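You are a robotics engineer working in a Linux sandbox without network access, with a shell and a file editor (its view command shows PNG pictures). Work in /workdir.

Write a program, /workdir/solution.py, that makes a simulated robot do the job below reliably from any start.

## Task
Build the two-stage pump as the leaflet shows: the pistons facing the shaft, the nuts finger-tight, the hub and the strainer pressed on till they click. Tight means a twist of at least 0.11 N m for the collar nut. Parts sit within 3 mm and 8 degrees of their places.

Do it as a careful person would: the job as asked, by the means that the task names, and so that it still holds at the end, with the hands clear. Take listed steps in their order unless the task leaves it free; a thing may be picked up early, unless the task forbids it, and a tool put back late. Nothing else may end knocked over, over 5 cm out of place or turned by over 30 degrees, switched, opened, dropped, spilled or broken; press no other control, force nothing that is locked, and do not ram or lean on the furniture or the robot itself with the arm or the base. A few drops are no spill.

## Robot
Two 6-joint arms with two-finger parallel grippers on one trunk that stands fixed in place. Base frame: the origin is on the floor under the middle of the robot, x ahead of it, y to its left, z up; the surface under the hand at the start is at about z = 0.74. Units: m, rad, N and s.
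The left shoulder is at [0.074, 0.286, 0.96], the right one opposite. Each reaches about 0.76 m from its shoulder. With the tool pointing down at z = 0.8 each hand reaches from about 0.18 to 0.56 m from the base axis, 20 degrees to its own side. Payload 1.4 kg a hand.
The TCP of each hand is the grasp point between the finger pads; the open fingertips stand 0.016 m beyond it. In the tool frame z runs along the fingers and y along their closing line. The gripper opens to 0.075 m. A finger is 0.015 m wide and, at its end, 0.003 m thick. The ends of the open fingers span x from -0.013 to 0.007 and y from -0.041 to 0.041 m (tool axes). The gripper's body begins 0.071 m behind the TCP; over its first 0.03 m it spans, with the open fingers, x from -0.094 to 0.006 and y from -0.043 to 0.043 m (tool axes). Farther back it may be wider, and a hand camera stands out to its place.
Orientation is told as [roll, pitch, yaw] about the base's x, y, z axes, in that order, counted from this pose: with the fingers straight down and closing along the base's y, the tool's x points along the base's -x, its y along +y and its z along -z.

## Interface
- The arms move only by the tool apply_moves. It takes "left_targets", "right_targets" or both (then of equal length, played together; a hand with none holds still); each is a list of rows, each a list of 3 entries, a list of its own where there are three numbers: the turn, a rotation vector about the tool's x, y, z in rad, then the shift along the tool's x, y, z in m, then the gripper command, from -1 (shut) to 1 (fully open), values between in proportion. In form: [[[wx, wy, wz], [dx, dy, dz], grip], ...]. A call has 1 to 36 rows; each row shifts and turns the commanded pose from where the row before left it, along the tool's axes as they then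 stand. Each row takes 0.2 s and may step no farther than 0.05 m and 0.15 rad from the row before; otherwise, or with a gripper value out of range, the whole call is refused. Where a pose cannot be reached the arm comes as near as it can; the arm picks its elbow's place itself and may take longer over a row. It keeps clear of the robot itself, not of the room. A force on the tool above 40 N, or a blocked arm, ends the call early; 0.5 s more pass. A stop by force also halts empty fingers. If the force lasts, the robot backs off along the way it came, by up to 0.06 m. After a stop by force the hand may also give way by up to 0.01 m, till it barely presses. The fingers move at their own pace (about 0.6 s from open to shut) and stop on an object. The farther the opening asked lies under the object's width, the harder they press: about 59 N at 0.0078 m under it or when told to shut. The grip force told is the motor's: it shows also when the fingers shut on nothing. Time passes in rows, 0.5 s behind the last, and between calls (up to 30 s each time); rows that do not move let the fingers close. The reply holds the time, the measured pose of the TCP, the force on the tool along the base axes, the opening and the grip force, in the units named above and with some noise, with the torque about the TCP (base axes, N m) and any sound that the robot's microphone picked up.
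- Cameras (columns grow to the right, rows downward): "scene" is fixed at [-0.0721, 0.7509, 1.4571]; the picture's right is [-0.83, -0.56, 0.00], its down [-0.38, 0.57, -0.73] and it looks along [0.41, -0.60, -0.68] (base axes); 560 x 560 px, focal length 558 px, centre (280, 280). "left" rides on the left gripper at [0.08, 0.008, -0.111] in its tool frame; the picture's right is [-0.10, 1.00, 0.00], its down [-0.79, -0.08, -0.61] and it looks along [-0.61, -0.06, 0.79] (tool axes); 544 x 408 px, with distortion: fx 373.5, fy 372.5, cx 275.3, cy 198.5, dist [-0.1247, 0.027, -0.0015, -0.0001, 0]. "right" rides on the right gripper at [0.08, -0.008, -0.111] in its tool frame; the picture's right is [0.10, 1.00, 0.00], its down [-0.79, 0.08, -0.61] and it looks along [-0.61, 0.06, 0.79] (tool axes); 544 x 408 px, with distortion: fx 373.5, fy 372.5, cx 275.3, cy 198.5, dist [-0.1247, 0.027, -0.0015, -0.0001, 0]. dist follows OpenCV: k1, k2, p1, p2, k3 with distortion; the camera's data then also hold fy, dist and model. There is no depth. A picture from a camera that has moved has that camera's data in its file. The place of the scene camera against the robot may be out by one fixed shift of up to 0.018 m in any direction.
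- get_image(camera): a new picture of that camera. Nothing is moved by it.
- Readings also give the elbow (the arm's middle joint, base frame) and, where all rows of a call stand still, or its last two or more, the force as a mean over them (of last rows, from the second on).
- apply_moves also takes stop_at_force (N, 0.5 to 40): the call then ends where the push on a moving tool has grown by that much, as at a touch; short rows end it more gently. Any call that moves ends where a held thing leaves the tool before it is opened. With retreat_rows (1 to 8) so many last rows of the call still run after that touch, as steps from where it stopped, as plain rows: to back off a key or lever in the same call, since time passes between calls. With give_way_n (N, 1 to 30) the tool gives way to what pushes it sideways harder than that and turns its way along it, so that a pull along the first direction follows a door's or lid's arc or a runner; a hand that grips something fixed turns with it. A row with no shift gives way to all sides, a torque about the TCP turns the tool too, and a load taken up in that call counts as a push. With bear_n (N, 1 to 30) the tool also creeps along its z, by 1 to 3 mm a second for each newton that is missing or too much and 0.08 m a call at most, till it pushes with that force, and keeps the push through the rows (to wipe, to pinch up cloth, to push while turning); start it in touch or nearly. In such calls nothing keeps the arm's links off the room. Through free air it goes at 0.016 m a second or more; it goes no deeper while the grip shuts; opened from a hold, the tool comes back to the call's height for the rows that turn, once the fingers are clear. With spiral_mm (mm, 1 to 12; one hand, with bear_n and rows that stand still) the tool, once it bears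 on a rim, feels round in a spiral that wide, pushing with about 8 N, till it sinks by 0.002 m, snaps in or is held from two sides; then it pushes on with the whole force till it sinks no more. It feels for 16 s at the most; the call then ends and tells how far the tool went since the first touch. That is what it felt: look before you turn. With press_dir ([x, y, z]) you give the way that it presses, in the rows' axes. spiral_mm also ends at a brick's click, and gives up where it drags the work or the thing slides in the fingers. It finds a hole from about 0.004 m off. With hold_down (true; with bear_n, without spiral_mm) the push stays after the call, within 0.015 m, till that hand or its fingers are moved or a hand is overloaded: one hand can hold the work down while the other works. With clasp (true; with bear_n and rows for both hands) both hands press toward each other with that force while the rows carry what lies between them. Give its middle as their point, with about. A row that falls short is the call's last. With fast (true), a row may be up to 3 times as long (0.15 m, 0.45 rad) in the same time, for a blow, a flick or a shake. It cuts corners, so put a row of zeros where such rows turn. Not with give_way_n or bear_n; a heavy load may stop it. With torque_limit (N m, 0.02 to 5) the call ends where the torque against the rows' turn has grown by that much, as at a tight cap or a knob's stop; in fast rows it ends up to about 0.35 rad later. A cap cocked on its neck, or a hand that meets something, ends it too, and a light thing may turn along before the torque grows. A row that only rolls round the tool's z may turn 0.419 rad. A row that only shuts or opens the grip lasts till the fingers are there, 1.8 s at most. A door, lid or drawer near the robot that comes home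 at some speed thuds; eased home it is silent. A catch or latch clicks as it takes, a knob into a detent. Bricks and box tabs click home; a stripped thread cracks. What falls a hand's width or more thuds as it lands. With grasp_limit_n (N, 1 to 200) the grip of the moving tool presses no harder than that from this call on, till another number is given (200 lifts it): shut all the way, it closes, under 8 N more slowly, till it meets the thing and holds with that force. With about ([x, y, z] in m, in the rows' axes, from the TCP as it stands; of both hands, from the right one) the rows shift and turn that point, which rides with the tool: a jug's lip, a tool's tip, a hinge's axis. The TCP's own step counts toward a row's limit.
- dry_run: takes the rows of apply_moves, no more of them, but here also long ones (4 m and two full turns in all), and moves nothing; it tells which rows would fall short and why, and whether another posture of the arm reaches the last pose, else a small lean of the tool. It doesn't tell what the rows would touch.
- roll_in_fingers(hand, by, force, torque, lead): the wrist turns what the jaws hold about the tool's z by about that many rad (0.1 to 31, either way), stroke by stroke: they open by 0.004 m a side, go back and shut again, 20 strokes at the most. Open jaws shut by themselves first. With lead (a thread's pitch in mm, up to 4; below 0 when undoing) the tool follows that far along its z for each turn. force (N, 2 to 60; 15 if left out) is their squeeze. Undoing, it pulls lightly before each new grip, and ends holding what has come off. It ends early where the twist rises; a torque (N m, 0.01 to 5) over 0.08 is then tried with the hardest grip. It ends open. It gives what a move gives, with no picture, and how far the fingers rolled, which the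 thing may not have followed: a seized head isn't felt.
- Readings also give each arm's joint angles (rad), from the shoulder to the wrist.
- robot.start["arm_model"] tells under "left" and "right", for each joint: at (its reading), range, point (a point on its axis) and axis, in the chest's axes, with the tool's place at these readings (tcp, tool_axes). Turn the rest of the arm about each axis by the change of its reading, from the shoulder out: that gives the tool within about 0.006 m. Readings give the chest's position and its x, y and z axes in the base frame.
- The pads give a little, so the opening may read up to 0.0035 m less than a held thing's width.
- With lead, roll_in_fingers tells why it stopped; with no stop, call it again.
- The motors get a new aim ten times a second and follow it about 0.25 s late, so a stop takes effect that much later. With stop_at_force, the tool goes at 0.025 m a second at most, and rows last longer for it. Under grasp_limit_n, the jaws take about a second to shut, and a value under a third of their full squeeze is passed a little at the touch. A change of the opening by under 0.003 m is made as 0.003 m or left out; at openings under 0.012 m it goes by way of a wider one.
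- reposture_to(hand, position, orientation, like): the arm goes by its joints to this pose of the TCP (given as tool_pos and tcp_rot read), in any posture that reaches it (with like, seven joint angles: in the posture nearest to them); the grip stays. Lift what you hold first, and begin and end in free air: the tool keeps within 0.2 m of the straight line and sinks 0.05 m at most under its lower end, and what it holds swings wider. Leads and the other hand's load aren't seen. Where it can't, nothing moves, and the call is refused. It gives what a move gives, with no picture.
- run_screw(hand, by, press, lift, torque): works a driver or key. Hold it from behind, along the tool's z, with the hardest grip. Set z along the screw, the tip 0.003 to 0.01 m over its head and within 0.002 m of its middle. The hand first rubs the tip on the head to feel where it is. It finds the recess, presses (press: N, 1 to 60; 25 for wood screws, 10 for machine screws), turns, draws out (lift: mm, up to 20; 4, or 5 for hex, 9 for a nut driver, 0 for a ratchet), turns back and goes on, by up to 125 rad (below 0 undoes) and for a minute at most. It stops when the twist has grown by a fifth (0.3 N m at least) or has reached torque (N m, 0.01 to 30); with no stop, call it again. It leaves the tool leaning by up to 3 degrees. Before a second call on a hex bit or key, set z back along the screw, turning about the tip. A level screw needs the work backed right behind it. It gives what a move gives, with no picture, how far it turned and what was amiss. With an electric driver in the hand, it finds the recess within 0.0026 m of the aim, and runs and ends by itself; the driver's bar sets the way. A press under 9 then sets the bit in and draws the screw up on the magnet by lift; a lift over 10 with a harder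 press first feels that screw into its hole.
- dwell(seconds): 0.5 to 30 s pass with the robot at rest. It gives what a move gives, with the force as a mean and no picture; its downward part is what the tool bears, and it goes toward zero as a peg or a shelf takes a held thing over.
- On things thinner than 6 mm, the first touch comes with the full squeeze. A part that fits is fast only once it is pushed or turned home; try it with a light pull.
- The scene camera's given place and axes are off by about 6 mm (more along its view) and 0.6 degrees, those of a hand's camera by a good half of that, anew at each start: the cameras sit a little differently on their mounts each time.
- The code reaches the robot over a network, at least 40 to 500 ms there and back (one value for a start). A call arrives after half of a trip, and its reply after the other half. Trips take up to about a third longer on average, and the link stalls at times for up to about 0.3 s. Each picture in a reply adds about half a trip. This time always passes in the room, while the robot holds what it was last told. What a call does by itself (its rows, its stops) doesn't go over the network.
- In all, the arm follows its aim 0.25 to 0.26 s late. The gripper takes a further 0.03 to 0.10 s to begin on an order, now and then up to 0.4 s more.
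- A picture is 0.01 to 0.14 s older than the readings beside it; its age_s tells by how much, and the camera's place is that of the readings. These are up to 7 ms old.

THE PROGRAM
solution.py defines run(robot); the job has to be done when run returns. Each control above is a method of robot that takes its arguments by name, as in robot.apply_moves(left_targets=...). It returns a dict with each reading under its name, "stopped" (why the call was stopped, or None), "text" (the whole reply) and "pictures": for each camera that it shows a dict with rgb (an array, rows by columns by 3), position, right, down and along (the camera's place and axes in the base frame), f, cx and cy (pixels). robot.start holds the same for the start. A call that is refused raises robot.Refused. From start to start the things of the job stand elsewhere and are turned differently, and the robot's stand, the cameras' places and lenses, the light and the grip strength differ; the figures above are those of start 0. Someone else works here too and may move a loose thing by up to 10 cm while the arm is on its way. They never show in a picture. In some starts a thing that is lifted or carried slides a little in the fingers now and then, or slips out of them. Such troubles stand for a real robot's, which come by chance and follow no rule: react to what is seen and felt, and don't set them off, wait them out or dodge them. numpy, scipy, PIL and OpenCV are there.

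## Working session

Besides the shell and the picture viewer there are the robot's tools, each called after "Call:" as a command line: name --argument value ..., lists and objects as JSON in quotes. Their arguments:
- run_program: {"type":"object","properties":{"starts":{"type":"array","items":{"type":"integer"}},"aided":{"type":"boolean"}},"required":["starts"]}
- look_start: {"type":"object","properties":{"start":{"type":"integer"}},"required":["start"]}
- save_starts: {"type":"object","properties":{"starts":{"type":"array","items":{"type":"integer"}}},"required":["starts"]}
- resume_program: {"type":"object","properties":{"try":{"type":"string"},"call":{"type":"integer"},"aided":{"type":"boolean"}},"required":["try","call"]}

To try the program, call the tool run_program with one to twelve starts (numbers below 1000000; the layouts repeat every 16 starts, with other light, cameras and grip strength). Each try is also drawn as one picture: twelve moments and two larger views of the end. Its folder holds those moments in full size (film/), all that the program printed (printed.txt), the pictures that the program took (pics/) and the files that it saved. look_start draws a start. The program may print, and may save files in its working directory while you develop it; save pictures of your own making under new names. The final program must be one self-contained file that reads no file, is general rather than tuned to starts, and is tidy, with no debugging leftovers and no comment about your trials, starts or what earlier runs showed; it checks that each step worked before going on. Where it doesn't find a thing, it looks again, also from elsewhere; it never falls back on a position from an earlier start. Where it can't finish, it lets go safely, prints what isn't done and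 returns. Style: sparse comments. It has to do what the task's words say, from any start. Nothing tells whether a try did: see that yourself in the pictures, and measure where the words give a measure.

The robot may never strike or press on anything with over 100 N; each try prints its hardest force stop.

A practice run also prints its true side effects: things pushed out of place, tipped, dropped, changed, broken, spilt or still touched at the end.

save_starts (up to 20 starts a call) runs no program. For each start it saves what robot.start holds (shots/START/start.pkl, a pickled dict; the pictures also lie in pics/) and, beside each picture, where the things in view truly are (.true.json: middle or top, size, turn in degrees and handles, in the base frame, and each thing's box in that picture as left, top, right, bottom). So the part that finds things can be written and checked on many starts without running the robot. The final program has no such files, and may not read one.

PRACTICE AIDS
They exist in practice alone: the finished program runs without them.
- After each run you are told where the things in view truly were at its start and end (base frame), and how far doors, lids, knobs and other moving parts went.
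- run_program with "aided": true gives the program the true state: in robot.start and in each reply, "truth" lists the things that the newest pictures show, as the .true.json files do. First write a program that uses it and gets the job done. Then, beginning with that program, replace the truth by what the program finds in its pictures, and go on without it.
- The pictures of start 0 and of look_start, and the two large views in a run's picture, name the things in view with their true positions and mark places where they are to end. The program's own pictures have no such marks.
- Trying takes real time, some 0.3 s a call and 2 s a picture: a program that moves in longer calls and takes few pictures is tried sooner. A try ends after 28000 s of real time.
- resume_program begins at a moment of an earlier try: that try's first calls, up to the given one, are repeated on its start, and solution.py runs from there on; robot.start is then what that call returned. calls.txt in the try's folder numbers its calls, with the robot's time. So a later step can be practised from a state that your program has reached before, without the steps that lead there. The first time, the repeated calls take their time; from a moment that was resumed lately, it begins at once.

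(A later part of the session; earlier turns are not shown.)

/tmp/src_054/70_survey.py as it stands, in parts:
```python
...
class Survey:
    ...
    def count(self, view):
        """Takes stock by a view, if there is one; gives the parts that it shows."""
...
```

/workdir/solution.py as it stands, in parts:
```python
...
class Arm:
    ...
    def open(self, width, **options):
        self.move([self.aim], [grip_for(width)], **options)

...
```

```bash
cd /workdir; grep -h "out of reach" runs/054_start1{15,17}/mycalls.txt | cut -c1-520; cat src/60_plan.py
```

```text
72 apply_moves left rows 21 {} cpu 0.00 wall 2.22 sim 4.8 | [0.1923, -0.0677, 0.8387] [0.3, 0.1, 1.4] [0.05, 0.03, 0.03] op 0.051 |  ["left hand out of reach, approached as far as the arm can: row 21 (row 21: the arm would meet the robot's body; short by 0.007 m and 0.0 rad)"]
78 apply_moves right rows 4 {} cpu 1.33 wall 1.13 sim 2.8 | [0.1987, -0.0752, 0.8291] [-0.2, 0.4, 1.0] [-0.04, 0.02, 0.0] op 0.0205 |  ["right hand out of reach, approached as far as the arm can: row 1 (row 1: the arm would meet the robot's body; short by 0.008 m and 0.0 rad)"]
82 apply_moves left rows 21 {} cpu 0.00 wall 2.42 sim 4.8 | [0.1883, -0.0652, 0.8487] [0.9, -0.2, 0.6] [0.01, -0.01, 0.0] op 0.051 |  ["left hand out of reach, approached as far as the arm can: row 21 (row 21: the arm would meet the robot's body; short by 0.012 m and 0.0 rad)"]
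111 apply_moves left rows 6 {'stop_at_force': 7} cpu 0.01 wall 1.27 sim 2.3 | [0.2058, -0.0854, 0.8337] [0.1, -1.0, 0.2] [-0.01, -0.01, -0.02] op 0.024 |  ["left hand out of reach, approached as far as the arm can: row 6 (row 6: the arm would meet the robot's body; short by 0.005 m and 0.0 rad)"]
121 apply_moves right rows 6 {'stop_at_force': 7} cpu 0.01 wall 1.55 sim 2.4 | [0.2079, -0.0466, 0.8302] [0.5, 0.3, 1.4] [-0.01, 0.02, 0.0] op 0.0244 |  ["right hand out of reach, approached as far as the arm can: row 6 (row 6: the arm would meet the robot's body; short by 0.007 m and 0.0 rad)"]
# ---------------------------------------------------------------- choosing arm, grasp and pose

PITCHES = [0, 7, 14, 20, 25, 29, 33, 40]
STEEPEST = {SHAFT: 27, STRAINER: 27, NUT: 35}
TIPPING = 70 * DEG
BARE = Relief()


class Seat:
    """Where a part belongs. On its way down it has to find a hole or pin `mouth` mm above the goal. A light push
    may leave it `short` mm above the goal, and the fingers may be held up by `leeway` mm. The goals move with the
    `anchor`, if there is one."""

    def __init__(self, kind, goals, mouth, short=2.5, leeway=0, anchor=None):
        self.kind, self.goals, self.anchor = kind, np.array(goals), anchor
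        self.mouth, self.short, self.leeway = mouth * MM, short * MM, leeway * MM

    def nearest(self, pose):
        return self.goals[norm(gaps(self.goals, pose[None])).argmin()]

    def awkward(self, poses):
        """A cost for leaning the hand so far that the part won't readily go in."""
        pitch = pitch_of(poses) / DEG
        return 3.5 * ((pitch < -15) | (pitch > STEEPEST.get(self.kind, 90)))

    def follow(self, change):
        if self.kind is SHAFT:
            self.goals = self.goals @ flat(yaw=-yaw_of(change))
        else:
            self.goals = change @ self.goals


class Plan:
    def __init__(self, cost, arm, part, grasp, goal):
        self.cost, self.arm, self.part, self.grasp, self.goal, self.final = cost, arm, part, grasp, goal, False


def cheapest(plans):
    return min((plan for plan in plans if plan and plan.cost < np.inf), key=lambda plan: plan.cost, default=None)


@functools.cache
def level_grasps(kind):
    grip, grasps = kind.grips[0], []
    for pitch in PITCHES + [-12, -24]:
        grasps += grip.grasps(grip.yaws, pitch * DEG)
        grasps += grip.grasps(grip.yaws, pitch * DEG, rise=5 * MM, price=0.4) * (kind is PISTON)
    return grasps


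@functools.cache
def rough_grasps(kind):
    """Also shallow, steep and lopsided ones, which do for fetching a part from an awkward place."""
    grasps, first = list(level_grasps(kind)), kind.grips[0]
    for pitch in (46, 52, 60, -36):
        grasps += first.grasps(first.yaws, pitch * DEG)
    for grip in kind.grips:
        for flip in (0, math.pi)[:1 if len(grip.yaws) > 30 else 2]:
            for pitch in (0, 14, 26, 38, -14):
                for rise in (0, 11.5 * MM - grip.low)[:1 + (grip.low < 10 * MM)]:
                    grasps += grip.grasps(grip.yaws, pitch * DEG, 0, flip, rise, 1.0)
        for flip in (0, math.pi):
            for pitch in (0, 14, 26, 36, -14, -26):
                for roll in (7, 13, 20, 27, 33):
                    grasps += grip.grasps(grip.yaws, pitch * DEG, roll * DEG, flip, 0, 1.5 + (roll / 22) ** 2)
            for pitch in (7, 20, 31, 42, 47, 53, -7, -20, -33, -40) if len(grip.yaws) < 10 else ():
                for roll in (0, 7, 13, 20, 27, 33):
                    grasps += grip.grasps(grip.yaws, pitch * DEG, roll * DEG, flip, 0, 4.5 + (roll / 22) ** 2)
    return grasps


@functools.cache
def hooks(kind):
    """Poses with the shut fingertips in the part's bore."""
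    grasps = []
    for pitch in (0, 14, 26, 36, -14, -26):
        for roll in (0, 12, 20, 27, 33, 39, -12, -20, -27, -33, -39):
            rotation = rot(X * roll * DEG) @ rot(-Y * pitch * DEG) @ DOWN
            hook = Grasp(frame(Z * (kind.bore - 2 * MM) - rotation[:, 2] * TIP, rotation), 0.0, 0.0, (roll / 30) ** 2)
            grasps += [hook.moved(flat(yaw=yaw)) for yaw in turns(15)]
    return grasps


def grasps_of(part, rough=False):
    if part.upright:
        return rough_grasps(part.kind) if rough else level_grasps(part.kind)
    if tilt_of(part.pose) < 30 * DEG:
        return rough_grasps(part.kind)
    grasps = [grasp for grip in part.kind.grips for grasp in grip.side_grasps(-part.pose[2, :3])]
    own = Relief([carry(part.pose, part.kind.skin)])
    free = crowding(part.pose @ poses_of(grasps), [grasp.opening + MM for grasp in grasps], own) < np.inf
    return [grasp for grasp, able in zip(grasps, free) if able] + rough_grasps(part.kind) * (tilt_of(part.pose) < 1)


def poses_of(grasps):
    return np.array([grasp.pose for grasp in grasps]).reshape(-1, 4, 4)


def pitch_of(poses):
    return np.arcsin(np.clip(-poses[:, 2, 0], -1, 1))


def lean_cost(poses):
    pitch = pitch_of(poses)
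    return np.where(pitch < -0.02, 0.3 + np.abs(pitch / (36 * DEG)) ** 2, np.abs(pitch / (28 * DEG)) ** 2.3)


def strain(arm, poses, relief, lift=0.0):
    """A cost for nearing the arm's limits at the poses and up to `lift` above them; infinite beyond them,
    and where the wrist's motor would touch something."""
    joints, room = arm.chain.solve(poses)
    room[relief.rise(arm.chain.wrists(poses, joints), MOTOR_SKIN, 6) > -4 * MM] = -1
    able = np.flatnonzero(room > 0)
    if len(able) and np.any(lift):
        raised = poses[able].copy()
        raised[:, 2, 3] += np.broadcast_to(lift, len(poses))[able]
        room[able] = np.minimum(room[able], arm.chain.solve(raised, joints[able])[1] + 0.03)
    awkward = 0.08 * joints[:, 5] ** 2 + 0.5 * (joints[:, 4] - 1.57) ** 2
    return np.where(room > 0, 4 * np.maximum(0.3 - room, 0) + awkward, np.inf)


def crowding(poses, openings, relief, leeway=0.0):
    """A cost for how near the hand comes to things at the poses; infinite where it would touch."""
    cost = np.where(relief.rise(poses, BODY_SKIN, 6) < leeway - 4 * MM, 0.0, np.inf)
    for side, skin in FINGER_SKINS.items():
        fingers = poses.copy()
        fingers[:, :3, 3] += poses[:, :3, 1] * side * np.reshape(openings, (-1, 1)) / 2
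        for margin, price in ((1.5, np.inf), (3, 1.0), (6, 0.4), (10, 0.15)):
            able = np.flatnonzero(np.isfinite(cost))
            cost[able[relief.rise(fingers[able], skin, margin) > leeway]] += price
    return cost


def bare_costs(place, grasps):
    """The cost of each grasp for a part at that place on an empty table, whatever the arm."""
    poses = place @ poses_of(grasps)
    return lean_cost(poses) + crowding(poses, [grasp.opening for grasp in grasps], BARE) + 99 * (poses[:, 2, 2] > -0.4)


def pose_costs(arm, kind, places, grasps, others, seat=None):
    """For each place of a part (rows) and each grasp (columns), the cost of having the hand there."""
    poses = (places[:, None] @ poses_of(grasps)).reshape(-1, 4, 4)
    cost = np.full(len(poses), np.inf)
    away = poses[:, :2, 3] - arm.chain.shoulder[:2]
    spin = np.arctan2(-poses[:, 0, 1], poses[:, 1, 1]) - np.arctan2(away[:, 1], away[:, 0])
    able = np.flatnonzero((poses[:, 2, 2] < -0.4) & (np.cos(spin) > -0.6) & (norm(away - 0.25 * poses[:, :2, 2]) < 0.56))
    lift = np.repeat(others.rise(places, kind.cloud, MARGIN), len(grasps))[able]
    cost[able] = strain(arm, poses[able], others, np.maximum(lift, 0.02) + HEADROOM) + lean_cost(poses[able])
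    able = np.flatnonzero(np.isfinite(cost))
    openings = np.tile([grasp.opening for grasp in grasps], len(places))[able]
    cost[able] += crowding(poses[able], openings, others, seat.leeway if seat else 0.0)
    cost[able] += seat.awkward(poses[able]) if seat else 0.0
    for failure in arm.failures:
        gap = gaps(poses[able], failure[None])
        cost[able] += 1.2 * (norm(gap[:, :2]) < 0.02) * (norm(gap[:, 3:]) < 0.4)
    return cost.reshape(len(places), len(grasps))


class Planner:
    def __init__(self, arms, scene):
        self.arms, self.scene = arms, scene

    @staticmethod
    def picks(arm, part, grasps, others):
        """Those of the grasps by which the arm can take the part, the cheapest first, and their costs."""
        cost = pose_costs(arm, part.kind, part.pose[None], grasps, others)[0] + [grasp.price for grasp in grasps]
        able = np.flatnonzero(np.isfinite(cost))
        eyes = (part.pose @ poses_of([grasps[k] for k in able]) @ arm.mount)[:, :3, 3]
        near, far = (others.hides(eyes + Z * height, part.middle + Z * 4 * MM) for height in (0.018, 0.045))
        cost[able] += 0.6 * near + 0.6 * far + 2.8 * (near & far)
        order = able[np.argsort(cost[able])]
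        return [grasps[k] for k in order], cost[order]

    def effort(self, part, others, rough=True):
        return min(min(self.picks(arm, part, grasps_of(part, rough), others)[1], default=np.inf) for arm in self.arms)

    def move(self, part, goals, extra=0.0, seat=None, most=200, rough=False):
        """The cheapest way to take the part to one of the goals, each of which has its own extra cost."""
        others, plans = self.scene.relief([part]), []
        for arm in self.arms:
            grasps, picks = self.picks(arm, part, grasps_of(part, rough), others)
            if len(grasps) and len(goals):
                best = np.argsort(picks + bare_costs(goals[0], grasps))[:most]
                grasps, picks = [grasps[k] for k in best], picks[best]
                cost = pose_costs(arm, part.kind, goals, grasps, others, seat) + picks + np.reshape(extra, (-1, 1))
                goal, grasp = np.unravel_index(cost.argmin(), cost.shape)
                plans.append(Plan(cost.min(), arm, part, grasps[grasp], goals[goal]))
        return cheapest(plans)

    def place(self, arm, goals, extra=0.0, seat=None):
        """The cheapest goal for what the arm holds, as it holds it."""
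        part, grasp = arm.load, Grasp(inv(arm.hold), arm.width, arm.passing - MM)
        if len(goals) == 0:
            return None
        cost = pose_costs(arm, part.kind, goals, [grasp], self.scene.relief([part]), seat)[:, 0] + extra
        return cheapest([Plan(cost.min(), arm, part, grasp, goals[cost.argmin()])])

    def stands(self, part, tilt=0.0):
        """Poses on free table at that tilt, with a cost for each."""
        spots, room = self.scene.free_spots(part)
        reach = norm(spots[:, None] - [arm.chain.shoulder[:2] for arm in self.arms])
        cost = 20 * np.maximum(0.06 - room, 0) + 5 * np.abs(reach - 0.36).min(1) + norm(spots - part.middle[:2]) / 2
        chosen = []
        for bias in (0, 8 * np.maximum(reach.max(1) - 0.42, 0), 4 * norm(spots - part.middle[:2])):
            for _ in range(min(4, len(spots))):
                chosen.append(np.argmin(cost + bias + 9 * (norm(spots[:, None] - spots[chosen]) < 0.05).any(1)))
        yaws, rest = turns(30), part.kind.rest(righted(part.pose, tilt) if tilt else np.eye(3))
        poses = [flat(*spots[k], TABLE, yaw) @ rest for k in chosen for yaw in yaws]
        return np.array(poses).reshape(-1, 4, 4), np.repeat(cost[chosen], len(yaws))

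    def stages(self, part, seat):
        """Upright poses on free table, with the cost of going on from each to the seat."""
        kind, others, grasps = part.kind, self.scene.relief([part]), level_grasps(part.kind)
        stands, cost = self.stands(part)
        rest = np.full(len(stands), np.inf)
        for arm in self.arms if len(stands) else ():
            seating = pose_costs(arm, kind, seat.goals, grasps, others, seat).min(0)
            best = np.argsort(seating)[:16]
            rest = np.minimum(rest, (pose_costs(arm, kind, stands, [grasps[k] for k in best], others) + seating[best]).min(1))
        best = np.argsort(cost + rest)[:min(70, np.isfinite(rest).sum())]
        return stands[best], (cost + rest)[best]

    def staging(self, part, seat):
        return self.move(part, *self.stages(part, seat), most=40, rough=True)

    def dragging(self, part, _):
        """The cheapest way to drag a flat part straight over the table to where it is easier to take."""
        kind, others, plans = part.kind, self.scene.relief([part]), []
        if not (kind.bore and part.upright) or self.effort(part, others, False) < 2:
            return None
        steps = polar(np.arange(1, 13)[:, None] * 0.012, turns(15))
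        places = np.array([frame(np.r_[step, 0]) @ part.pose for step in steps.reshape(-1, 2)])
        free = np.cumprod((others.rise(places, kind.cloud, 4.5) < 2 * MM).reshape(steps.shape[:2]), 0).ravel() > 0
        onward = np.full(len(places), np.inf)
        for arm in self.arms:
            onward[free] = np.minimum(onward[free], pose_costs(arm, kind, places[free], level_grasps(kind)[::3], others).min(1))
        for arm in self.arms:
            for hook, price in list(zip(*self.picks(arm, part, hooks(kind), others)))[:24]:
                way = np.full(len(places), np.inf)
                way[free] = pose_costs(arm, kind, places[free], [hook], others)[:, 0] + hook.price
                way = np.maximum.accumulate(np.maximum(way, price).reshape(steps.shape[:2])) + 6 * norm(steps)
                cost = way.ravel() + onward
                plans.append(Plan(cost.min(), arm, part, hook, places[cost.argmin()]))
        return cheapest(plans)

    def tipping(self, part, _):
        """The cheapest way to turn a tumbled part so far that it will fall on toward upright."""
        tilt = tilt_of(part.pose) - TIPPING
        if tilt > (0.6 if part.kind in (SHAFT, STRAINER) else 0.1):
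            return self.move(part, *self.stands(part, tilt), most=24)
        return None

    def relaying(self, part, _):
        """The cheapest way to lay a lying part where it is easier to stand up."""
        (stands, cost), others = self.stands(part, tilt_of(part.pose)), self.scene.relief([part])
        if tilt_of(part.pose) < 30 * DEG or len(stands) == 0:
            return None
        grasps = grasps_of(Part(part.kind, stands[0]))
        tipped = flat(z=TABLE) @ part.kind.rest(righted(stands[0], max(tilt_of(part.pose) - TIPPING, 0)))
        effort = np.minimum(bare_costs(flat(z=TABLE), grasps), 6 + bare_costs(tipped, grasps))
        effort += bare_costs(stands[0], grasps) + [grasp.price for grasp in grasps]
        righting = [grasps[k] for k in np.argsort(effort)[:24]]
        cost += np.min([pose_costs(arm, part.kind, stands, righting, others).min(1, initial=np.inf) for arm in self.arms], 0)
        return self.move(part, stands, cost, most=24)

    def clearing(self, part, _):
        """The cheapest way to set aside a neighbour that keeps the hand off the part."""
        plans, now = [], self.effort(part, self.scene.relief([part]))
        for other in self.scene.loose():
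            if now > 3 and other is not part and other.kind is not BOARD and norm(other.middle - part.middle) < 0.2:
                then = self.effort(part, self.scene.relief([part, other]))
                if then < now - 2:
                    stands, cost = self.stands(other, tilt_of(other.pose) * (not other.upright))
                    far = norm(stands[:, :2, 3] - part.middle[:2]) > 0.15
                    plans.append(self.move(other, stands[far], cost[far] + then, most=24, rough=True))
        return cheapest(plans)

    def shut_in(self, part):
        """Whether a loose part would be hard to take once the pump has grown."""
        grid = slab(-0.07, 0.07, -0.07, 0.07, 0.105)
        built = [carry(self.scene.pump, grid[norm(grid[:, :2]) < 0.063]), carry(self.scene.on_pump(z=110), HUB.skin)]
        now = self.scene.relief([part])
        later = Relief(built, now)
        return (part.kind not in (BOARD, IDLER, SHAFT) and self.effort(part, later, False) > 3
                and self.effort(part, later) > np.clip(self.effort(part, now) + 1, 4, 6.5))

    def choose(self, seat, parts, direct=True):
        """The next move toward filling the seat with one of the parts."""
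        best = cheapest(self.move(part, seat.goals, seat=seat) for part in parts if direct and part.upright)
        if best:
            best.final = True
        detours = {self.staging: 2.0, self.dragging: 3.5, self.clearing: 6.0, self.tipping: 8.0, self.relaying: 16.0}
        for detour, price in detours.items():
            if not best or best.cost > price + 2:
                plan = cheapest(detour(part, seat) for part in parts)
                if plan:
                    plan.cost += price
                    best = cheapest([best, plan])
        return best
```

```bash
cd /workdir; ./mk final; python - <<'E'
import ast,re,collections
s=open('solution.py').read(); t=ast.parse(s)
words=collections.Counter(re.findall(r'[A-Za-z_]\w*',s))
for n in ast.walk(t):
    if isinstance(n,(ast.FunctionDef,ast.ClassDef)) and words[n.name]<2 and not n.name.startswith('__'): print('unused def',n.name)
    if isinstance(n,ast.Name) and isinstance(n.ctx,ast.Store) and words[n.id]<2: print('unused var',n.id,n.lineno)
loads={n.attr for n in ast.walk(t) if isinstance(n,ast.Attribute) and isinstance(n.ctx,ast.Load)}
for n in ast.walk(t):
    if isinstance(n,ast.Attribute) and isinstance(n.ctx,ast.Store) and n.attr not in loads: print('attr never read',n.attr,n.lineno)
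for f in ast.walk(t):
    if isinstance(f,ast.FunctionDef):
        st={n.id for n in ast.walk(f) if isinstance(n,ast.Name) and isinstance(n.ctx,ast.Store)}|{a.arg for a in f.args.args}
        ld={n.id for n in ast.walk(f) if isinstance(n,ast.Name) and isinstance(n.ctx,ast.Load)}
        for x in st-ld-{'_','self'}: print('local unused',f.name,x)
for n in t.body:
    if isinstance(n,(ast.Import,ast.ImportFrom)):
        for a in n.names:
            if words[(a.asname or a.name).split('.')[0]]<2: print('unused import',a.name)
L=[len(l) for l in s.splitlines()]; print(max(L),sum(l>120 for l in L),sum(l>125 for l in L),sum(l>130 for l in L))
print(re.findall(r'.*(?:dbg|note\(|show\(|open\().*',s))
E
sed -n 1,330p solution.py
```

```text
2893 lines
attr never read spread 475
local unused side_grasps down
local unused measure_camera quality
134 40 8 2
['    def open(self, width, **options):', '        self.open(0, **({} if force == self.squeeze else {"grasp_limit_n": force}))', '            arm.open(width)', '        arm.open(0)', '        arm.open(grasp.opening)', '        arm.open(arm.passing)', '            arm.open(self.grasp.opening)', '        self.arm.open(self.grasp.opening)']
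"""Assembles the two-stage pump of the leaflet with two arms and their hand cameras."""
import contextlib
import copy
import functools
import itertools
import math
import re

import cv2
import numpy as np
from scipy.ndimage import binary_erosion, maximum_filter1d
from scipy.spatial import ConvexHull
from scipy.spatial.transform import Rotation

MM = 1e-3
DEG = math.pi / 180
X, Y, Z = np.eye(3)
TABLE = 0.74
LEVEL = 6 * DEG


class Trouble(Exception):
    """Something went wrong in a step that may be tried again."""


class Failure(Exception):
    """The job can't go on."""


def batches(count, size=100):
    return [slice(first, first + size) for first in range(0, count, size)]


# ---------------------------------------------------------------- rigid frames

def rot(vector):
    return cv2.Rodrigues(np.array(vector, float))[0]


def rotvec(matrix):
    return Rotation.from_matrix(matrix[:3, :3]).as_rotvec()


def frame(position=(0, 0, 0), rotation=None):
    result = np.eye(4)
    result[:3, 3] = position
    if rotation is not None:
        result[:3, :3] = rotation
    return result


def flat(x=0.0, y=0.0, z=0.0, yaw=0.0):
    return frame((x, y, z), rot(Z * yaw))


def twist(vector):
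    return frame(vector[:3], rot(vector[3:]))


def untwist(pose):
    return np.r_[pose[:3, 3], rotvec(pose)]


def inv(pose):
    return frame(-pose[:3, :3].T @ pose[:3, 3], pose[:3, :3].T)


def carry(pose, points):
    return np.asarray(points) @ pose[:3, :3].T + pose[:3, 3]


def shifted(pose, vector):
    return frame(pose[:3, 3] + vector, pose[:3, :3])


def turned(pose, vector, about=None):
    about = pose[:3, 3] if about is None else about
    return frame(about, rot(vector)) @ frame(-about) @ pose


def yaw_of(pose):
    return math.atan2(pose[1, 0], pose[0, 0])


def tilt_of(pose):
    return math.acos(np.clip(pose[2, 2], -1, 1))


def righted(pose, tilt=0.0):
    """The pose's rotation, turned the shortest way till its z axis has that tilt."""
    axis = np.cross(Z, pose[:3, 2]) if tilt_of(pose) < 2.8 else np.cross(pose[:3, 1], pose[:3, 2]) * [1, 1, 0]
    return rot(unit(axis) * (tilt - tilt_of(pose))) @ pose[:3, :3]


def wrap(angle, period=2 * math.pi):
    return (angle + period / 2) % period - period / 2


def norm(vector):
    return np.linalg.norm(vector, axis=-1)


def unit(vector):
    return vector / np.maximum(norm(vector)[..., None], 1e-12)


def turns(step):
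    return np.arange(0, 360, step) * DEG


def polar(radius, angle):
    return np.stack([radius * np.cos(angle), radius * np.sin(angle)], -1)


# ---------------------------------------------------------------- solid models (drawn in mm)

def circle(radius, at=(0, 0)):
    return polar(radius, np.arange(48) * math.pi / 24) + at


def box(x0, x1, y0, y1):
    return np.array([[x0, y0], [x1, y0], [x1, y1], [x0, y1]], float)


def hexagon(across, at=(0, 0), turn=0.0):
    return polar(across / math.sqrt(3), turn + np.arange(6) * math.pi / 3) + at


def around(*outlines):
    points = np.vstack(outlines)
    return points[ConvexHull(points).vertices]


def spun(outline, angle):
    return np.asarray(outline, float) @ rot(Z * angle)[:2, :2].T


class Prism:
    def __init__(self, outline, z0, z1, colour=None, cut=False, pose=None, rims=(1, 1), sides=1):
        self.outline, self.z0, self.z1 = np.asarray(outline, float), z0, z1
        self.colour, self.cut, self.rims, self.sides = colour, cut, rims, sides
        self.pose = np.eye(4) if pose is None else pose
        self.origin = self.outline.min(0) - 1
        self.mask = np.zeros(tuple((np.ptp(self.outline, axis=0) * 5 + 11).astype(int))[::-1], np.uint8)
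        cv2.fillPoly(self.mask, [np.round((self.outline - self.origin) * 80).astype(np.int32)], 1, shift=4)

    def corners(self):
        return carry(self.pose, np.vstack([np.c_[self.outline, np.full(len(self.outline), z)]
                                           for z in (self.z0, self.z1)]))

    def holds(self, points):
        local = carry(inv(self.pose), points)
        cell = np.clip(np.round((local[:, :2] - self.origin) * 5), 0, np.array(self.mask.shape[::-1]) - 1).astype(int)
        return (self.mask[cell[:, 1], cell[:, 0]] > 0) & (local[:, 2] > self.z0) & (local[:, 2] < self.z1)

    def edges(self, step):
        """Rows of point, tangent, two face normals, weight and the smoothness of the side there."""
        ring = np.c_[self.outline, np.zeros(len(self.outline))]
        legs = np.roll(ring, -1, 0) - ring
        out = np.cross(unit(legs), Z)
        stations = np.r_[0, np.cumsum(norm(legs))]
        count = max(16, int(stations[-1] / step))
        along = (np.arange(count) + 0.5) * stations[-1] / count
        leg = np.searchsorted(stations, along) - 1
        points = ring[leg] + unit(legs)[leg] * (along - stations[leg])[:, None]
        rows = []
        for z, up, weight in zip((self.z0, self.z1), (-Z, Z), self.rims):
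            rows.append(np.c_[points + Z * z, unit(legs)[leg], out[leg], np.tile(np.r_[up, weight, 0], (count, 1))])
        before = np.roll(out, 1, 0)
        smooth = (before * out).sum(1) > 0.9
        levels = max(1, int((self.z1 - self.z0) / step))
        for z in self.z0 + (np.arange(levels) + 0.5) * (self.z1 - self.z0) / levels:
            rows.append(np.c_[ring + Z * z, np.tile(Z, (len(ring), 1)), before, out,
                              np.full(len(ring), self.sides), smooth])
        rows = np.vstack(rows)
        rows[:, :3] = carry(self.pose, rows[:, :3])
        rows[:, 3:12] = (rows[:, 3:12].reshape(-1, 3) @ self.pose[:3, :3].T).reshape(-1, 9)
        return rows

    def faces(self, step):
        """Rows of point and normal on both ends and, if the prism is round, on its side."""
        low, high = self.outline.min(0), self.outline.max(0)
        grid = np.mgrid[low[0]:high[0]:step, low[1]:high[1]:step].reshape(2, -1).T + step / 3
        grid = grid[np.all([self.holds(carry(self.pose, np.c_[grid + side, np.full(len(grid), self.z1 - 0.05)]))
                            for side in polar(0.8, np.arange(4) * math.pi / 2)], 0)]
        rows = [np.c_[grid, np.tile(np.r_[z, up], (len(grid), 1))] for z, up in ((self.z0, -Z), (self.z1, Z))]
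        if len(self.outline) == 48:
            ring = self.outline[::2]
            rows += [np.c_[ring, np.full(24, z), unit(ring - ring.mean(0)), np.zeros(24)]
                     for z in np.arange(self.z0 + step, self.z1 - step / 2, step)]
        rows = np.vstack(rows)
        return np.c_[carry(self.pose, rows[:, :3]), rows[:, 3:] @ self.pose[:3, :3].T]


class Wedge:
    """The convex hull of some points."""
    colour, cut = None, False

    def __init__(self, points, weight=1):
        self.hull, self.weight = ConvexHull(np.array(points, float)), weight

    def corners(self):
        return self.hull.points

    def holds(self, points):
        return (points @ self.hull.equations[:, :3].T + self.hull.equations[:, 3] < 0).all(1)

    def edges(self, step):
        rows, normals = [], self.hull.equations[:, :3]
        for face, others in enumerate(self.hull.neighbors):
            for k, other in enumerate(others):
                if other > face and normals[face] @ normals[other] < 0.94:
                    a, b = self.hull.points[np.delete(self.hull.simplices[face], k)]
                    count = int(norm(b - a) / step) + 1
                    rows += [np.r_[a + (b - a) * (i + 0.5) / count, unit(b - a), normals[face], normals[other],
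                                   self.weight, 0] for i in range(count)]
        return np.array(rows)


def hole(outline, z0, z1, **options):
    return Prism(outline, z0, z1, cut=True, **options)


class Shape:
    """A solid made of pieces added and cut in turn, with the edges and colours that a camera sees of it."""

    def __init__(self, pieces, step=1.5, cell=0.6):
        self.pieces, self.cell = pieces, cell * MM
        corners = np.vstack([piece.corners() for piece in pieces if not piece.cut])
        self.low, self.high = corners.min(0) * MM, corners.max(0) * MM
        self.middle, self.radius = (self.low + self.high) / 2, norm(self.high - self.low) / 2
        hull = ConvexHull(corners * MM)
        self.hull, self.bounds = hull.points[hull.vertices], np.unique(hull.equations.round(5), axis=0)
        self.voxels = self._voxels(cell)
        self._edges(step)
        self._colours(step)

    def _piece_at(self, points):
        which = np.full(len(points), -1)
        for index, piece in enumerate(self.pieces):
            which[piece.holds(points)] = -1 if piece.cut else index
        return which

    def _voxels(self, cell):
        size = np.ceil((self.high - self.low) / self.cell).astype(int) + 2
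        voxels = np.zeros(size, bool)
        for piece in self.pieces:
            span = (piece.corners() * MM - self.low) / self.cell + 1
            first, last = np.maximum(span.min(0).astype(int), 1), np.minimum(span.max(0).astype(int) + 1, size - 1)
            part = tuple(slice(a, b) for a, b in zip(first, last))
            centres = (np.mgrid[part].reshape(3, -1).T - 0.5) * cell + self.low / MM
            voxels[part][piece.holds(centres).reshape(last - first)] = not piece.cut
        return voxels

    def _edges(self, step):
        rows = np.vstack([piece.edges(step) for piece in self.pieces])
        rows = rows[rows[:, 12] > 0]
        smooth = rows[:, 13] > 0
        first = unit(rows[:, 6:9] + rows[:, 9:12])
        second = np.cross(rows[:, 3:6], first)
        sides = np.array([first, second, -first, -second])
        filled = np.array([self._piece_at(rows[:, :3] + 0.45 * side) for side in sides])
        paint = np.array([str(piece.colour) for piece in self.pieces] + ["air"])[filled]
        count = (filled >= 0).sum(0)
        two_tone = (count == 2) & np.array([len(set(column)) > 2 for column in paint.T])
        keep = np.where(smooth, (filled[0] >= 0) != (filled[2] >= 0), (count % 2 == 1) | two_tone)
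        rows, away = rows[keep], unit(((filled < 0)[..., None] * sides).sum(0))[keep]
        self.points, self.tangents, self.weights = rows[:, :3] * MM, rows[:, 3:6], rows[:, 12]
        self.normals, self.smooth = rows[:, 6:12].reshape(-1, 2, 3), smooth[keep]
        self.away = np.where(self.smooth[:, None], first[keep] * np.where(filled[0, keep] < 0, 1, -1)[:, None], away)

    def _colours(self, step):
        spots = [np.zeros((0, 8))]
        for index, piece in enumerate(self.pieces):
            if piece.colour:
                rows = piece.faces(1.6 * step)
                inner = np.all([self._piece_at(rows[:, :3] - rows[:, 3:] * (0.2 + np.abs(rows[:, 3:] @ side) * 0.8)[:, None]
                                               + 0.8 * side) == index for side in (X, Y, -X, -Y)], 0)
                rows = rows[inner & (self._piece_at(rows[:, :3] + 0.3 * rows[:, 3:]) < 0)]
                spots.append(np.c_[rows, np.tile([index, piece.colour], (len(rows), 1))])
        spots = np.vstack(spots)
        self.spots, self.spot_normals = spots[:, :3] * MM, spots[:, 3:6]
        self.patches, self.colours = spots[:, 6:].astype(int).T

    def true_colours(self, eye, up):
        """Indices of the spots that are seen from the eye and don't mirror the ground."""
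        rays = unit(eye - self.spots)
        facing = (rays * self.spot_normals).sum(1)
        index = np.flatnonzero((facing > 0.25) & ((2 * facing[:, None] * self.spot_normals - rays) @ up > 0.1))
        return index[~self.hides(self.spots[index] + self.spot_normals[index] * 2 * self.cell, eye)]

    def skin(self, step):
        """Points all over the surface, about `step` mm apart."""
        cells = np.argwhere(self.voxels & ~binary_erosion(self.voxels))
        points = np.vstack([self.points, (cells - 0.5) * self.cell + self.low])
        boxes = ((points - self.low) / (step * MM)).astype(int) @ [1, 1000, 1000000]
        return points[np.unique(boxes, return_index=True)[1]]

    def holds(self, points):
        cell = np.clip((points - self.low) / self.cell + 1, 0, np.array(self.voxels.shape) - 1).astype(np.int32)
        return self.voxels[cell[..., 0], cell[..., 1], cell[..., 2]]

    def envelops(self, points):
        return (points @ self.bounds[:, :3].T + self.bounds[:, 3] < -MM).all(1)

    def hides(self, points, eye):
        rays = eye - points
        rays = np.where(np.abs(rays) < 1e-9, 1e-9, rays)
        near, far = (self.low - points) / rays, (self.high - points) / rays
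        enter, leave = np.maximum(np.minimum(near, far).max(1), 0), np.minimum(np.maximum(near, far).min(1), 1)
        hit = enter < leave
        if hit.any():
            count = int(min(70, ((leave - enter) * norm(rays))[hit].max() / self.cell / 1.5)) + 2
            steps = enter[hit, None] + (leave - enter)[hit, None] * np.linspace(0, 1, count) ** 1.3
            hit[hit] = self.holds(points[hit, None] + rays[hit, None] * steps[..., None]).any(1)
        return hit

    def outline(self, eye):
        """Indices of the edge samples that can be seen from the eye."""
        facing = np.einsum("ijk,ik->ij", self.normals, eye - self.points)
        index = np.flatnonzero(~self.smooth | (facing[:, 0] * facing[:, 1] < 0))
        return index[~self.hides(self.points[index] + self.away[index] * self.cell * 1.2, eye)]


# ---------------------------------------------------------------- pictures and model fitting

def behind_trunk(eyes, points):
    """Whether the edge of the trunk's plate hides each point from its eye."""
    above, depth = eyes[..., 2] - 0.87, eyes[..., 2] - points[..., 2]
    edge = eyes + (points - eyes) * (above / np.maximum(depth, MM))[..., None]
```

```bash
cd /workdir; grep -h " mount " runs/05[014]_*/log.txt | awk '{print $4}' | sort -n | sed -n '1,3p;$p'; grep -n "spread" src/20_view.py; awk 'length>120 && !/#dbg$/ {print FILENAME":"FNR":"$0}' src/*.py | sed 's/^src\///'
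```

```text
0.496
0.501
0.507
0.644
151:        self.spread = np.sqrt(np.diag(np.linalg.inv(self.info + prior)))
10_shape.py:163:                inner = np.all([self._piece_at(rows[:, :3] - rows[:, 3:] * (0.2 + np.abs(rows[:, 3:] @ side) * 0.8)[:, None]
25_parts.py:33:        pieces += [hole(circle(18.3, centre), 31.7, 45.8, rims=(0.5, 1)), hole(circle(6.4, centre), 15, 31.7, rims=(0, 1))]
25_parts.py:82:    return [Prism(circle(9), 0, 1.6, WARM), Prism(hexagon(13.2, turn=30 * DEG), 1.6, 16, WARM, rims=(0.3, 1), sides=0.6),
25_parts.py:98:    return [Prism(circle(7), 0, 15, GREY), Prism(circle(17.4), 13.2, 16.4, rims=(1, 0.2)), Prism(circle(17), 16, 50, GREY),
25_parts.py:111:        return [(front, side * inner, z), (front, side * outer, z), (back, side * inner, z), (back, side * outer_back, z)]
40_arm.py:105:            path = np.array([pose for start, end in zip(path, path[1:]) for pose in [start, *between(start, end, MM, 0.01)]])
40_arm.py:257:            rise = np.max([relief.rise(poses, cloud, margin), relief.rise(chain.wrists(poses, joints), MOTOR_SKIN, margin),
40_arm.py:286:            if rooms[k][:-1].min() > min(rooms[k][0], 0) - 0.03 and (rises < np.maximum(rises[:, :1], -7 * MM) + MM).all():
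50_scene.py:8:        self.pose, self.width, self.opening, self.price, self.skew, self.slant = pose, width, opening, price, skew, slant
50_scene.py:132:SPACER = Kind("bronze spacer", [Prism(circle(11.9), 0, 9.7, WARM, rims=(0.6, 1)), hole(circle(7.8), 0, 9.7, rims=(0.3, 1))],
50_scene.py:223:    Parts of the `astray` kinds may lie on anything and in any way. `clicked` tells that a snap fit was heard to take."""
50_scene.py:247:        return [kind for kind in KINDS if sum(part.kind is kind and part.belief > 0.8 for part in self.parts) < kind.count]
50_scene.py:251:        return 5 if sum(kind is part.kind and norm(place - part.middle) < 0.035 for kind, place in self.misses) < 2 else 0.7
50_scene.py:312:        relief.heights = np.maximum(relief.heights, np.clip(TABLE + 1.7 * (xs[:, None] - foot), 0, 1.03), dtype=np.float32)
55_detect.py:64:    weights = np.r_[np.full(EDGE_SAMPLES, 1 / EDGE_SAMPLES), np.full(TINT_SAMPLES, 0.3 / TINT_SAMPLES)].astype(np.float32)
55_detect.py:99:        if odd and (sum(other[2] >= other[1].usual for other in kept) > 11 or sum(other[1] is kind for other in near) > 3):
55_detect.py:120:    ring = part.middle * [1, 1, 0] + np.c_[polar(max(part.kind.radius, part.kind.height / 2) + 8 * MM, turns(10)), [TABLE] * 36]
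55_detect.py:136:    variants += [turned(pose, Z * math.pi, carry(pose, Z * 32.8 * MM))] * bool(kind is STRAINER and abs(pose[2, 2]) < 0.3)
55_detect.py:137:    fits = [Fit([(view, kind.shape, one, others)], about, sigma, [max(reaches[0], 6), *reaches[1:]]) for one in variants]
55_detect.py:141:        fit = best_fit([(view, kind.shape, best.move @ pose, others)], about, sigma, (4, 3, 2), scatter(sizes(1.5, 3), 7))
55_detect.py:171:    part.spins = 0.7 * part.spins + spin_scores(view, PLATE_HOLES, [level @ flat(yaw=yaw) for yaw in yaws], others + boss)
55_detect.py:173:    part.pose = Fit([(view, PLATE_HOLES, part.pose, others + boss)], part.pose, sizes(0, (0, 0, 2)), (3, 2)).move @ part.pose
55_detect.py:180:    found = suspects(view, [(kind, rest) for kind in kinds for rest in range(kind.usual)], scene.fixed(), scene.in_reach)
55_detect.py:182:        known = scene.solids([part for part in scene.loose() if part.kind in scene.astray and not (part.upright and part.belief > 3)])
55_detect.py:185:            found += suspects(view, astray, known, lambda spot: scene.floor.grown(15)[scene.floor.cells(spot)] > level - 0.02, level)
55_detect.py:222:        if np.mean([any(cv2.pointPolygonTest(outline, sample, False) > 0 for outline in outlines) for sample in samples]) < 0.45:
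55_detect.py:259:        if norm(part.middle - view.pose[:3, 3]) < 0.36 and view.clear(carry(part.pose, part.kind.crown), others).mean() > 0.85:
60_plan.py:146:    able = np.flatnonzero((poses[:, 2, 2] < -0.4) & (np.cos(spin) > -0.6) & (norm(away - 0.25 * poses[:, :2, 2]) < 0.56))
60_plan.py:219:            rest = np.minimum(rest, (pose_costs(arm, kind, stands, [grasps[k] for k in best], others) + seating[best]).min(1))
60_plan.py:236:            onward[free] = np.minimum(onward[free], pose_costs(arm, kind, places[free], level_grasps(kind)[::3], others).min(1))
60_plan.py:263:        cost += np.min([pose_costs(arm, part.kind, stands, righting, others).min(1, initial=np.inf) for arm in self.arms], 0)
70_survey.py:91:            fit = best_fit([(view, HOUSING, pose, ())], about, sizes(20, 4), (12, 8, 5, 3, 2), scatter(sizes(4, 3), 4), 0.55)
70_survey.py:109:            view = self.peek(arm, np.r_[(0.45, 0.04) if self.scene.pump is None else self.scene.pump[:2, 3], 0.78], *stance)
70_survey.py:152:                              for yaw in np.arange(-80, 81, 40) + 17 * self.round % 40 - 17 for outward in (-0.25, 0, 0.25)])
70_survey.py:235:        scene.patch = ConvexHull(np.vstack([carry(pose, shape.hull)[:, :2] for shape, pose in scene.solids()])).equations
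70_survey.py:252:        for spots in (self.spots(place[:2], (0.08, 0.08)), self.spots(place[:2], (0.15, 0.15)), self.spots(), self.spots()):
75_handle.py:45:        slid = best_fit(sights, about, sizes((2.5, 0.4, 2.5), (0.3, 0.8, spin)), (5, 3, 2), scatter(sizes((1.5, 0, 2), 0), 6))
75_handle.py:325:        arm.press(6, aims=[turned(arm.aim, Z * angle, goal[:3, 3]) for angle in np.r_[0:16:4, 16:-16:-4, -16:1:4] * DEG])
75_handle.py:362:        grasps = [grasp for pitch in PITCHES for grasp in Grip(width, top, top + 8, slack=0).grasps(turns(15), pitch * DEG)]
75_handle.py:365:            cost = pose_costs(arm, part.kind, part.pose[None], grasps, others)[0] + 0.3 * norm(gaps(poses, arm.pose[None]))
```

```bash
cd /workdir; cat > dev/wrapl.py <<'E'
import glob,ast,re
for f in sorted(glob.glob('/workdir/src/*.py')):
    src=open(f).read(); L=src.split('\n'); out=[]
    for l in L:
        if len(l)<=120 or l.endswith('#dbg') or '"""' in l: out.append(l); (len(l)>120 and not l.endswith('#dbg')) and print('DOC',f[-12:],l.strip()[:50]); continue
        stack=[];c=[];q=None;ind=len(l)-len(l.lstrip())
        for i,ch in enumerate(l):
            if q:
                if ch==q: q=None
                continue
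            if ch in '"\'': q=ch
            elif ch in '([{': stack.append(i+1)
            elif ch in ')]}':
                if stack: stack.pop()
            elif ch==' ':
                rest=l[i+1:]; col=stack[-1] if stack else None
                kind=0 if re.match(r'(for|if) ',rest) and l[i-1]!=',' else 1 if l[i-1]==',' else 2 if re.match(r'(and|or|&|\+) ',rest) else None
                if col is None and out and out[-1].count('[')+out[-1].count('(')>out[-1].count(']')+out[-1].count(')') or col is None and re.match(r'\s+(for|if) .*[\])]$',l) and not l.endswith(':'): col=ind
                if kind is not None and col is not None and i<=120 and col+len(rest)<=120 and i>60: c.append((len(stack),kind,-i,i,col))
        if not c: print('MANUAL',f[-12:],l.strip()); out.append(l); continue
        *_,i,col=min(c); out+= [l[:i],' '*col+l[i+1:]]
    new='\n'.join(out); assert ast.dump(ast.parse(new))==ast.dump(ast.parse(src)),f
    open(f,'w').write(new)
E
python dev/wrapl.py; diff -r /tmp/src_054 src | grep '^>' | cut -c1-125; sed -n 145,153p src/20_view.py; grep -n "def side_grasps" -A8 src/50_scene.py | head -60
```

```text
MANUAL /50_scene.py self.pose, self.width, self.opening, self.price, self.skew, self.slant = pose, width, opening, price, skew, slant
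DOC /50_scene.py Parts of the `astray` kinds may lie on anything an
MANUAL 55_detect.py found += suspects(view, astray, known, lambda spot: scene.floor.grown(15)[scene.floor.cells(spot)] > level - 0.02, level)
>                 inner = np.all([self._piece_at(rows[:, :3] - rows[:, 3:] * (0.2
>                                                                             + np.abs(rows[:, 3:] @ side) * 0.8)[:, None]
>         pieces += [hole(circle(18.3, centre), 31.7, 45.8, rims=(0.5, 1)),
>                    hole(circle(6.4, centre), 15, 31.7, rims=(0, 1))]
>     return [Prism(circle(9), 0, 1.6, WARM), Prism(hexagon(13.2, turn=30 * DEG), 1.6, 16, WARM, rims=(0.3, 1),
>                                                   sides=0.6),
>     return [Prism(circle(7), 0, 15, GREY), Prism(circle(17.4), 13.2, 16.4, rims=(1, 0.2)),
>             Prism(circle(17), 16, 50, GREY),
>         return [(front, side * inner, z), (front, side * outer, z), (back, side * inner, z),
>                 (back, side * outer_back, z)]
>             path = np.array([pose for start, end in zip(path, path[1:])
>                              for pose in [start, *between(start, end, MM, 0.01)]])
>             rise = np.max([relief.rise(poses, cloud, margin),
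>                            relief.rise(chain.wrists(poses, joints), MOTOR_SKIN, margin),
>             if rooms[k][:-1].min() > min(rooms[k][0], 0) - 0.03 and (rises < np.maximum(rises[:, :1], -7 * MM)
>                                                                      + MM).all():
> SPACER = Kind("bronze spacer", [Prism(circle(11.9), 0, 9.7, WARM, rims=(0.6, 1)),
>                                 hole(circle(7.8), 0, 9.7, rims=(0.3, 1))],
>         return [kind for kind in KINDS if sum(part.kind is kind and part.belief > 0.8
>                                               for part in self.parts) < kind.count]
>         return 5 if sum(kind is part.kind and norm(place - part.middle) < 0.035
>                         for kind, place in self.misses) < 2 else 0.7
>         relief.heights = np.maximum(relief.heights, np.clip(TABLE + 1.7 * (xs[:, None] - foot), 0, 1.03),
>                                     dtype=np.float32)
>     weights = np.r_[np.full(EDGE_SAMPLES, 1 / EDGE_SAMPLES), np.full(TINT_SAMPLES,
>                                                                      0.3 / TINT_SAMPLES)].astype(np.float32)
>         if odd and (sum(other[2] >= other[1].usual for other in kept) > 11
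>                     or sum(other[1] is kind for other in near) > 3):
>     ring = part.middle * [1, 1, 0] + np.c_[polar(max(part.kind.radius, part.kind.height / 2) + 8 * MM, turns(10)),
>                                            [TABLE] * 36]
>     variants += [turned(pose, Z * math.pi, carry(pose, Z * 32.8 * MM))] * bool(kind is STRAINER
>                                                                                and abs(pose[2, 2]) < 0.3)
>     fits = [Fit([(view, kind.shape, one, others)], about, sigma, [max(reaches[0], 6), *reaches[1:]])
>             for one in variants]
>         fit = best_fit([(view, kind.shape, best.move @ pose, others)], about, sigma, (4, 3, 2),
>                        scatter(sizes(1.5, 3), 7))
>     part.spins = 0.7 * part.spins + spin_scores(view, PLATE_HOLES, [level @ flat(yaw=yaw) for yaw in yaws],
>                                                 others + boss)
>     part.pose = Fit([(view, PLATE_HOLES, part.pose, others + boss)], part.pose, sizes(0, (0, 0, 2)),
>                     (3, 2)).move @ part.pose
>     found = suspects(view, [(kind, rest) for kind in kinds for rest in range(kind.usual)], scene.fixed(),
>                      scene.in_reach)
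>         known = scene.solids([part for part in scene.loose() if part.kind in scene.astray
>                               and not (part.upright and part.belief > 3)])
>         if np.mean([any(cv2.pointPolygonTest(outline, sample, False) > 0 for outline in outlines)
>                     for sample in samples]) < 0.45:
>         if norm(part.middle - view.pose[:3, 3]) < 0.36 and view.clear(carry(part.pose, part.kind.crown),
>                                                                       others).mean() > 0.85:
>     able = np.flatnonzero((poses[:, 2, 2] < -0.4) & (np.cos(spin) > -0.6)
>                           & (norm(away - 0.25 * poses[:, :2, 2]) < 0.56))
>             rest = np.minimum(rest, (pose_costs(arm, kind, stands, [grasps[k] for k in best], others)
>                                      + seating[best]).min(1))
>             onward[free] = np.minimum(onward[free], pose_costs(arm, kind, places[free], level_grasps(kind)[::3],
>                                                                others).min(1))
>         cost += np.min([pose_costs(arm, part.kind, stands, righting, others).min(1, initial=np.inf)
>                         for arm in self.arms], 0)
>             fit = best_fit([(view, HOUSING, pose, ())], about, sizes(20, 4), (12, 8, 5, 3, 2), scatter(sizes(4, 3), 4),
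>                            0.55)
>             view = self.peek(arm, np.r_[(0.45, 0.04) if self.scene.pump is None else self.scene.pump[:2, 3], 0.78],
>                              *stance)
>                               for yaw in np.arange(-80, 81, 40) + 17 * self.round % 40 - 17
>                               for outward in (-0.25, 0, 0.25)])
>         scene.patch = ConvexHull(np.vstack([carry(pose, shape.hull)[:, :2]
>                                             for shape, pose in scene.solids()])).equations
>         for spots in (self.spots(place[:2], (0.08, 0.08)), self.spots(place[:2], (0.15, 0.15)), self.spots(),
>                       self.spots()):
>         slid = best_fit(sights, about, sizes((2.5, 0.4, 2.5), (0.3, 0.8, spin)), (5, 3, 2),
>                         scatter(sizes((1.5, 0, 2), 0), 6))
>         arm.press(6, aims=[turned(arm.aim, Z * angle, goal[:3, 3])
>                            for angle in np.r_[0:16:4, 16:-16:-4, -16:1:4] * DEG])
>         grasps = [grasp for pitch in PITCHES for grasp in Grip(width, top, top + 8, slack=0).grasps(turns(15),
>                                                                                                     pitch * DEG)]
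>             cost = pose_costs(arm, part.kind, part.pose[None], grasps,
>                               others)[0] + 0.3 * norm(gaps(poses, arm.pose[None]))
            match = (strength * np.exp(-0.5 * (offsets - (jacobian @ step)[:, None]) ** 2 / 0.9 ** 2)).max(1)
            self.count = weight.sum()
            self.quality = (weight * match).sum() / (self.count + 5)
            shares = weight * (polar(1.0, np.arange(6) * math.pi / 6) @ normals.T) ** 4
            self.weakest = (shares @ match / (shares.sum(1) + 2)).min()
        self.state = state
        self.spread = np.sqrt(np.diag(np.linalg.inv(self.info + prior)))
        self.move = about @ twist(state) @ inv(about)

39:    def side_grasps(self, down):
40-        """For a part on its side, in whose frame `down` points down."""
41-        heights = np.linspace(self.low + 2 * MM, self.top - 4 * MM, 3)
42-        return [grasp for yaw in self.yaws for grasp in
43-                self.pinches(rot(Z * yaw) @ Y, [rot(Z * yaw) @ np.r_[self.at, height] for height in heights], down)]
44-
45-    def pinches(self, line, places, down):
46-        """Grasps that close along the line, if that is about level, and reach just past one of the places."""
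47-        slope, grasps = abs(down @ line), []
--
66:    def side_grasps(self, down):
67-        return self.pinches(Z, [Z * self.top / 2 - unit(down * [1, 1, 0]) * self.off], down)
68-
69-
70-class Wall(Grip):
71-    """The grip with one finger in a ring's bore, which takes only so much of the finger's widening end."""
72-
73-    def __init__(self, outer, bore, low, top):
74-        inner, self.bore = math.sqrt(bore ** 2 - 7 ** 2), bore * MM
--
88:    def side_grasps(self, down):
89-        return []
90-
91-
92-class Kind:
93-    """A sort of part. It looks the same after a turn by `period` (0: round). It is fitted by its first grip.
94-    It may be found `lying` at a tilt, and after a fall at any tilt up to `tumble`, on the sides given by `spins`.
95-    A flat part may have a `bore`, opening at that height, by which it can be dragged."""
96-
```

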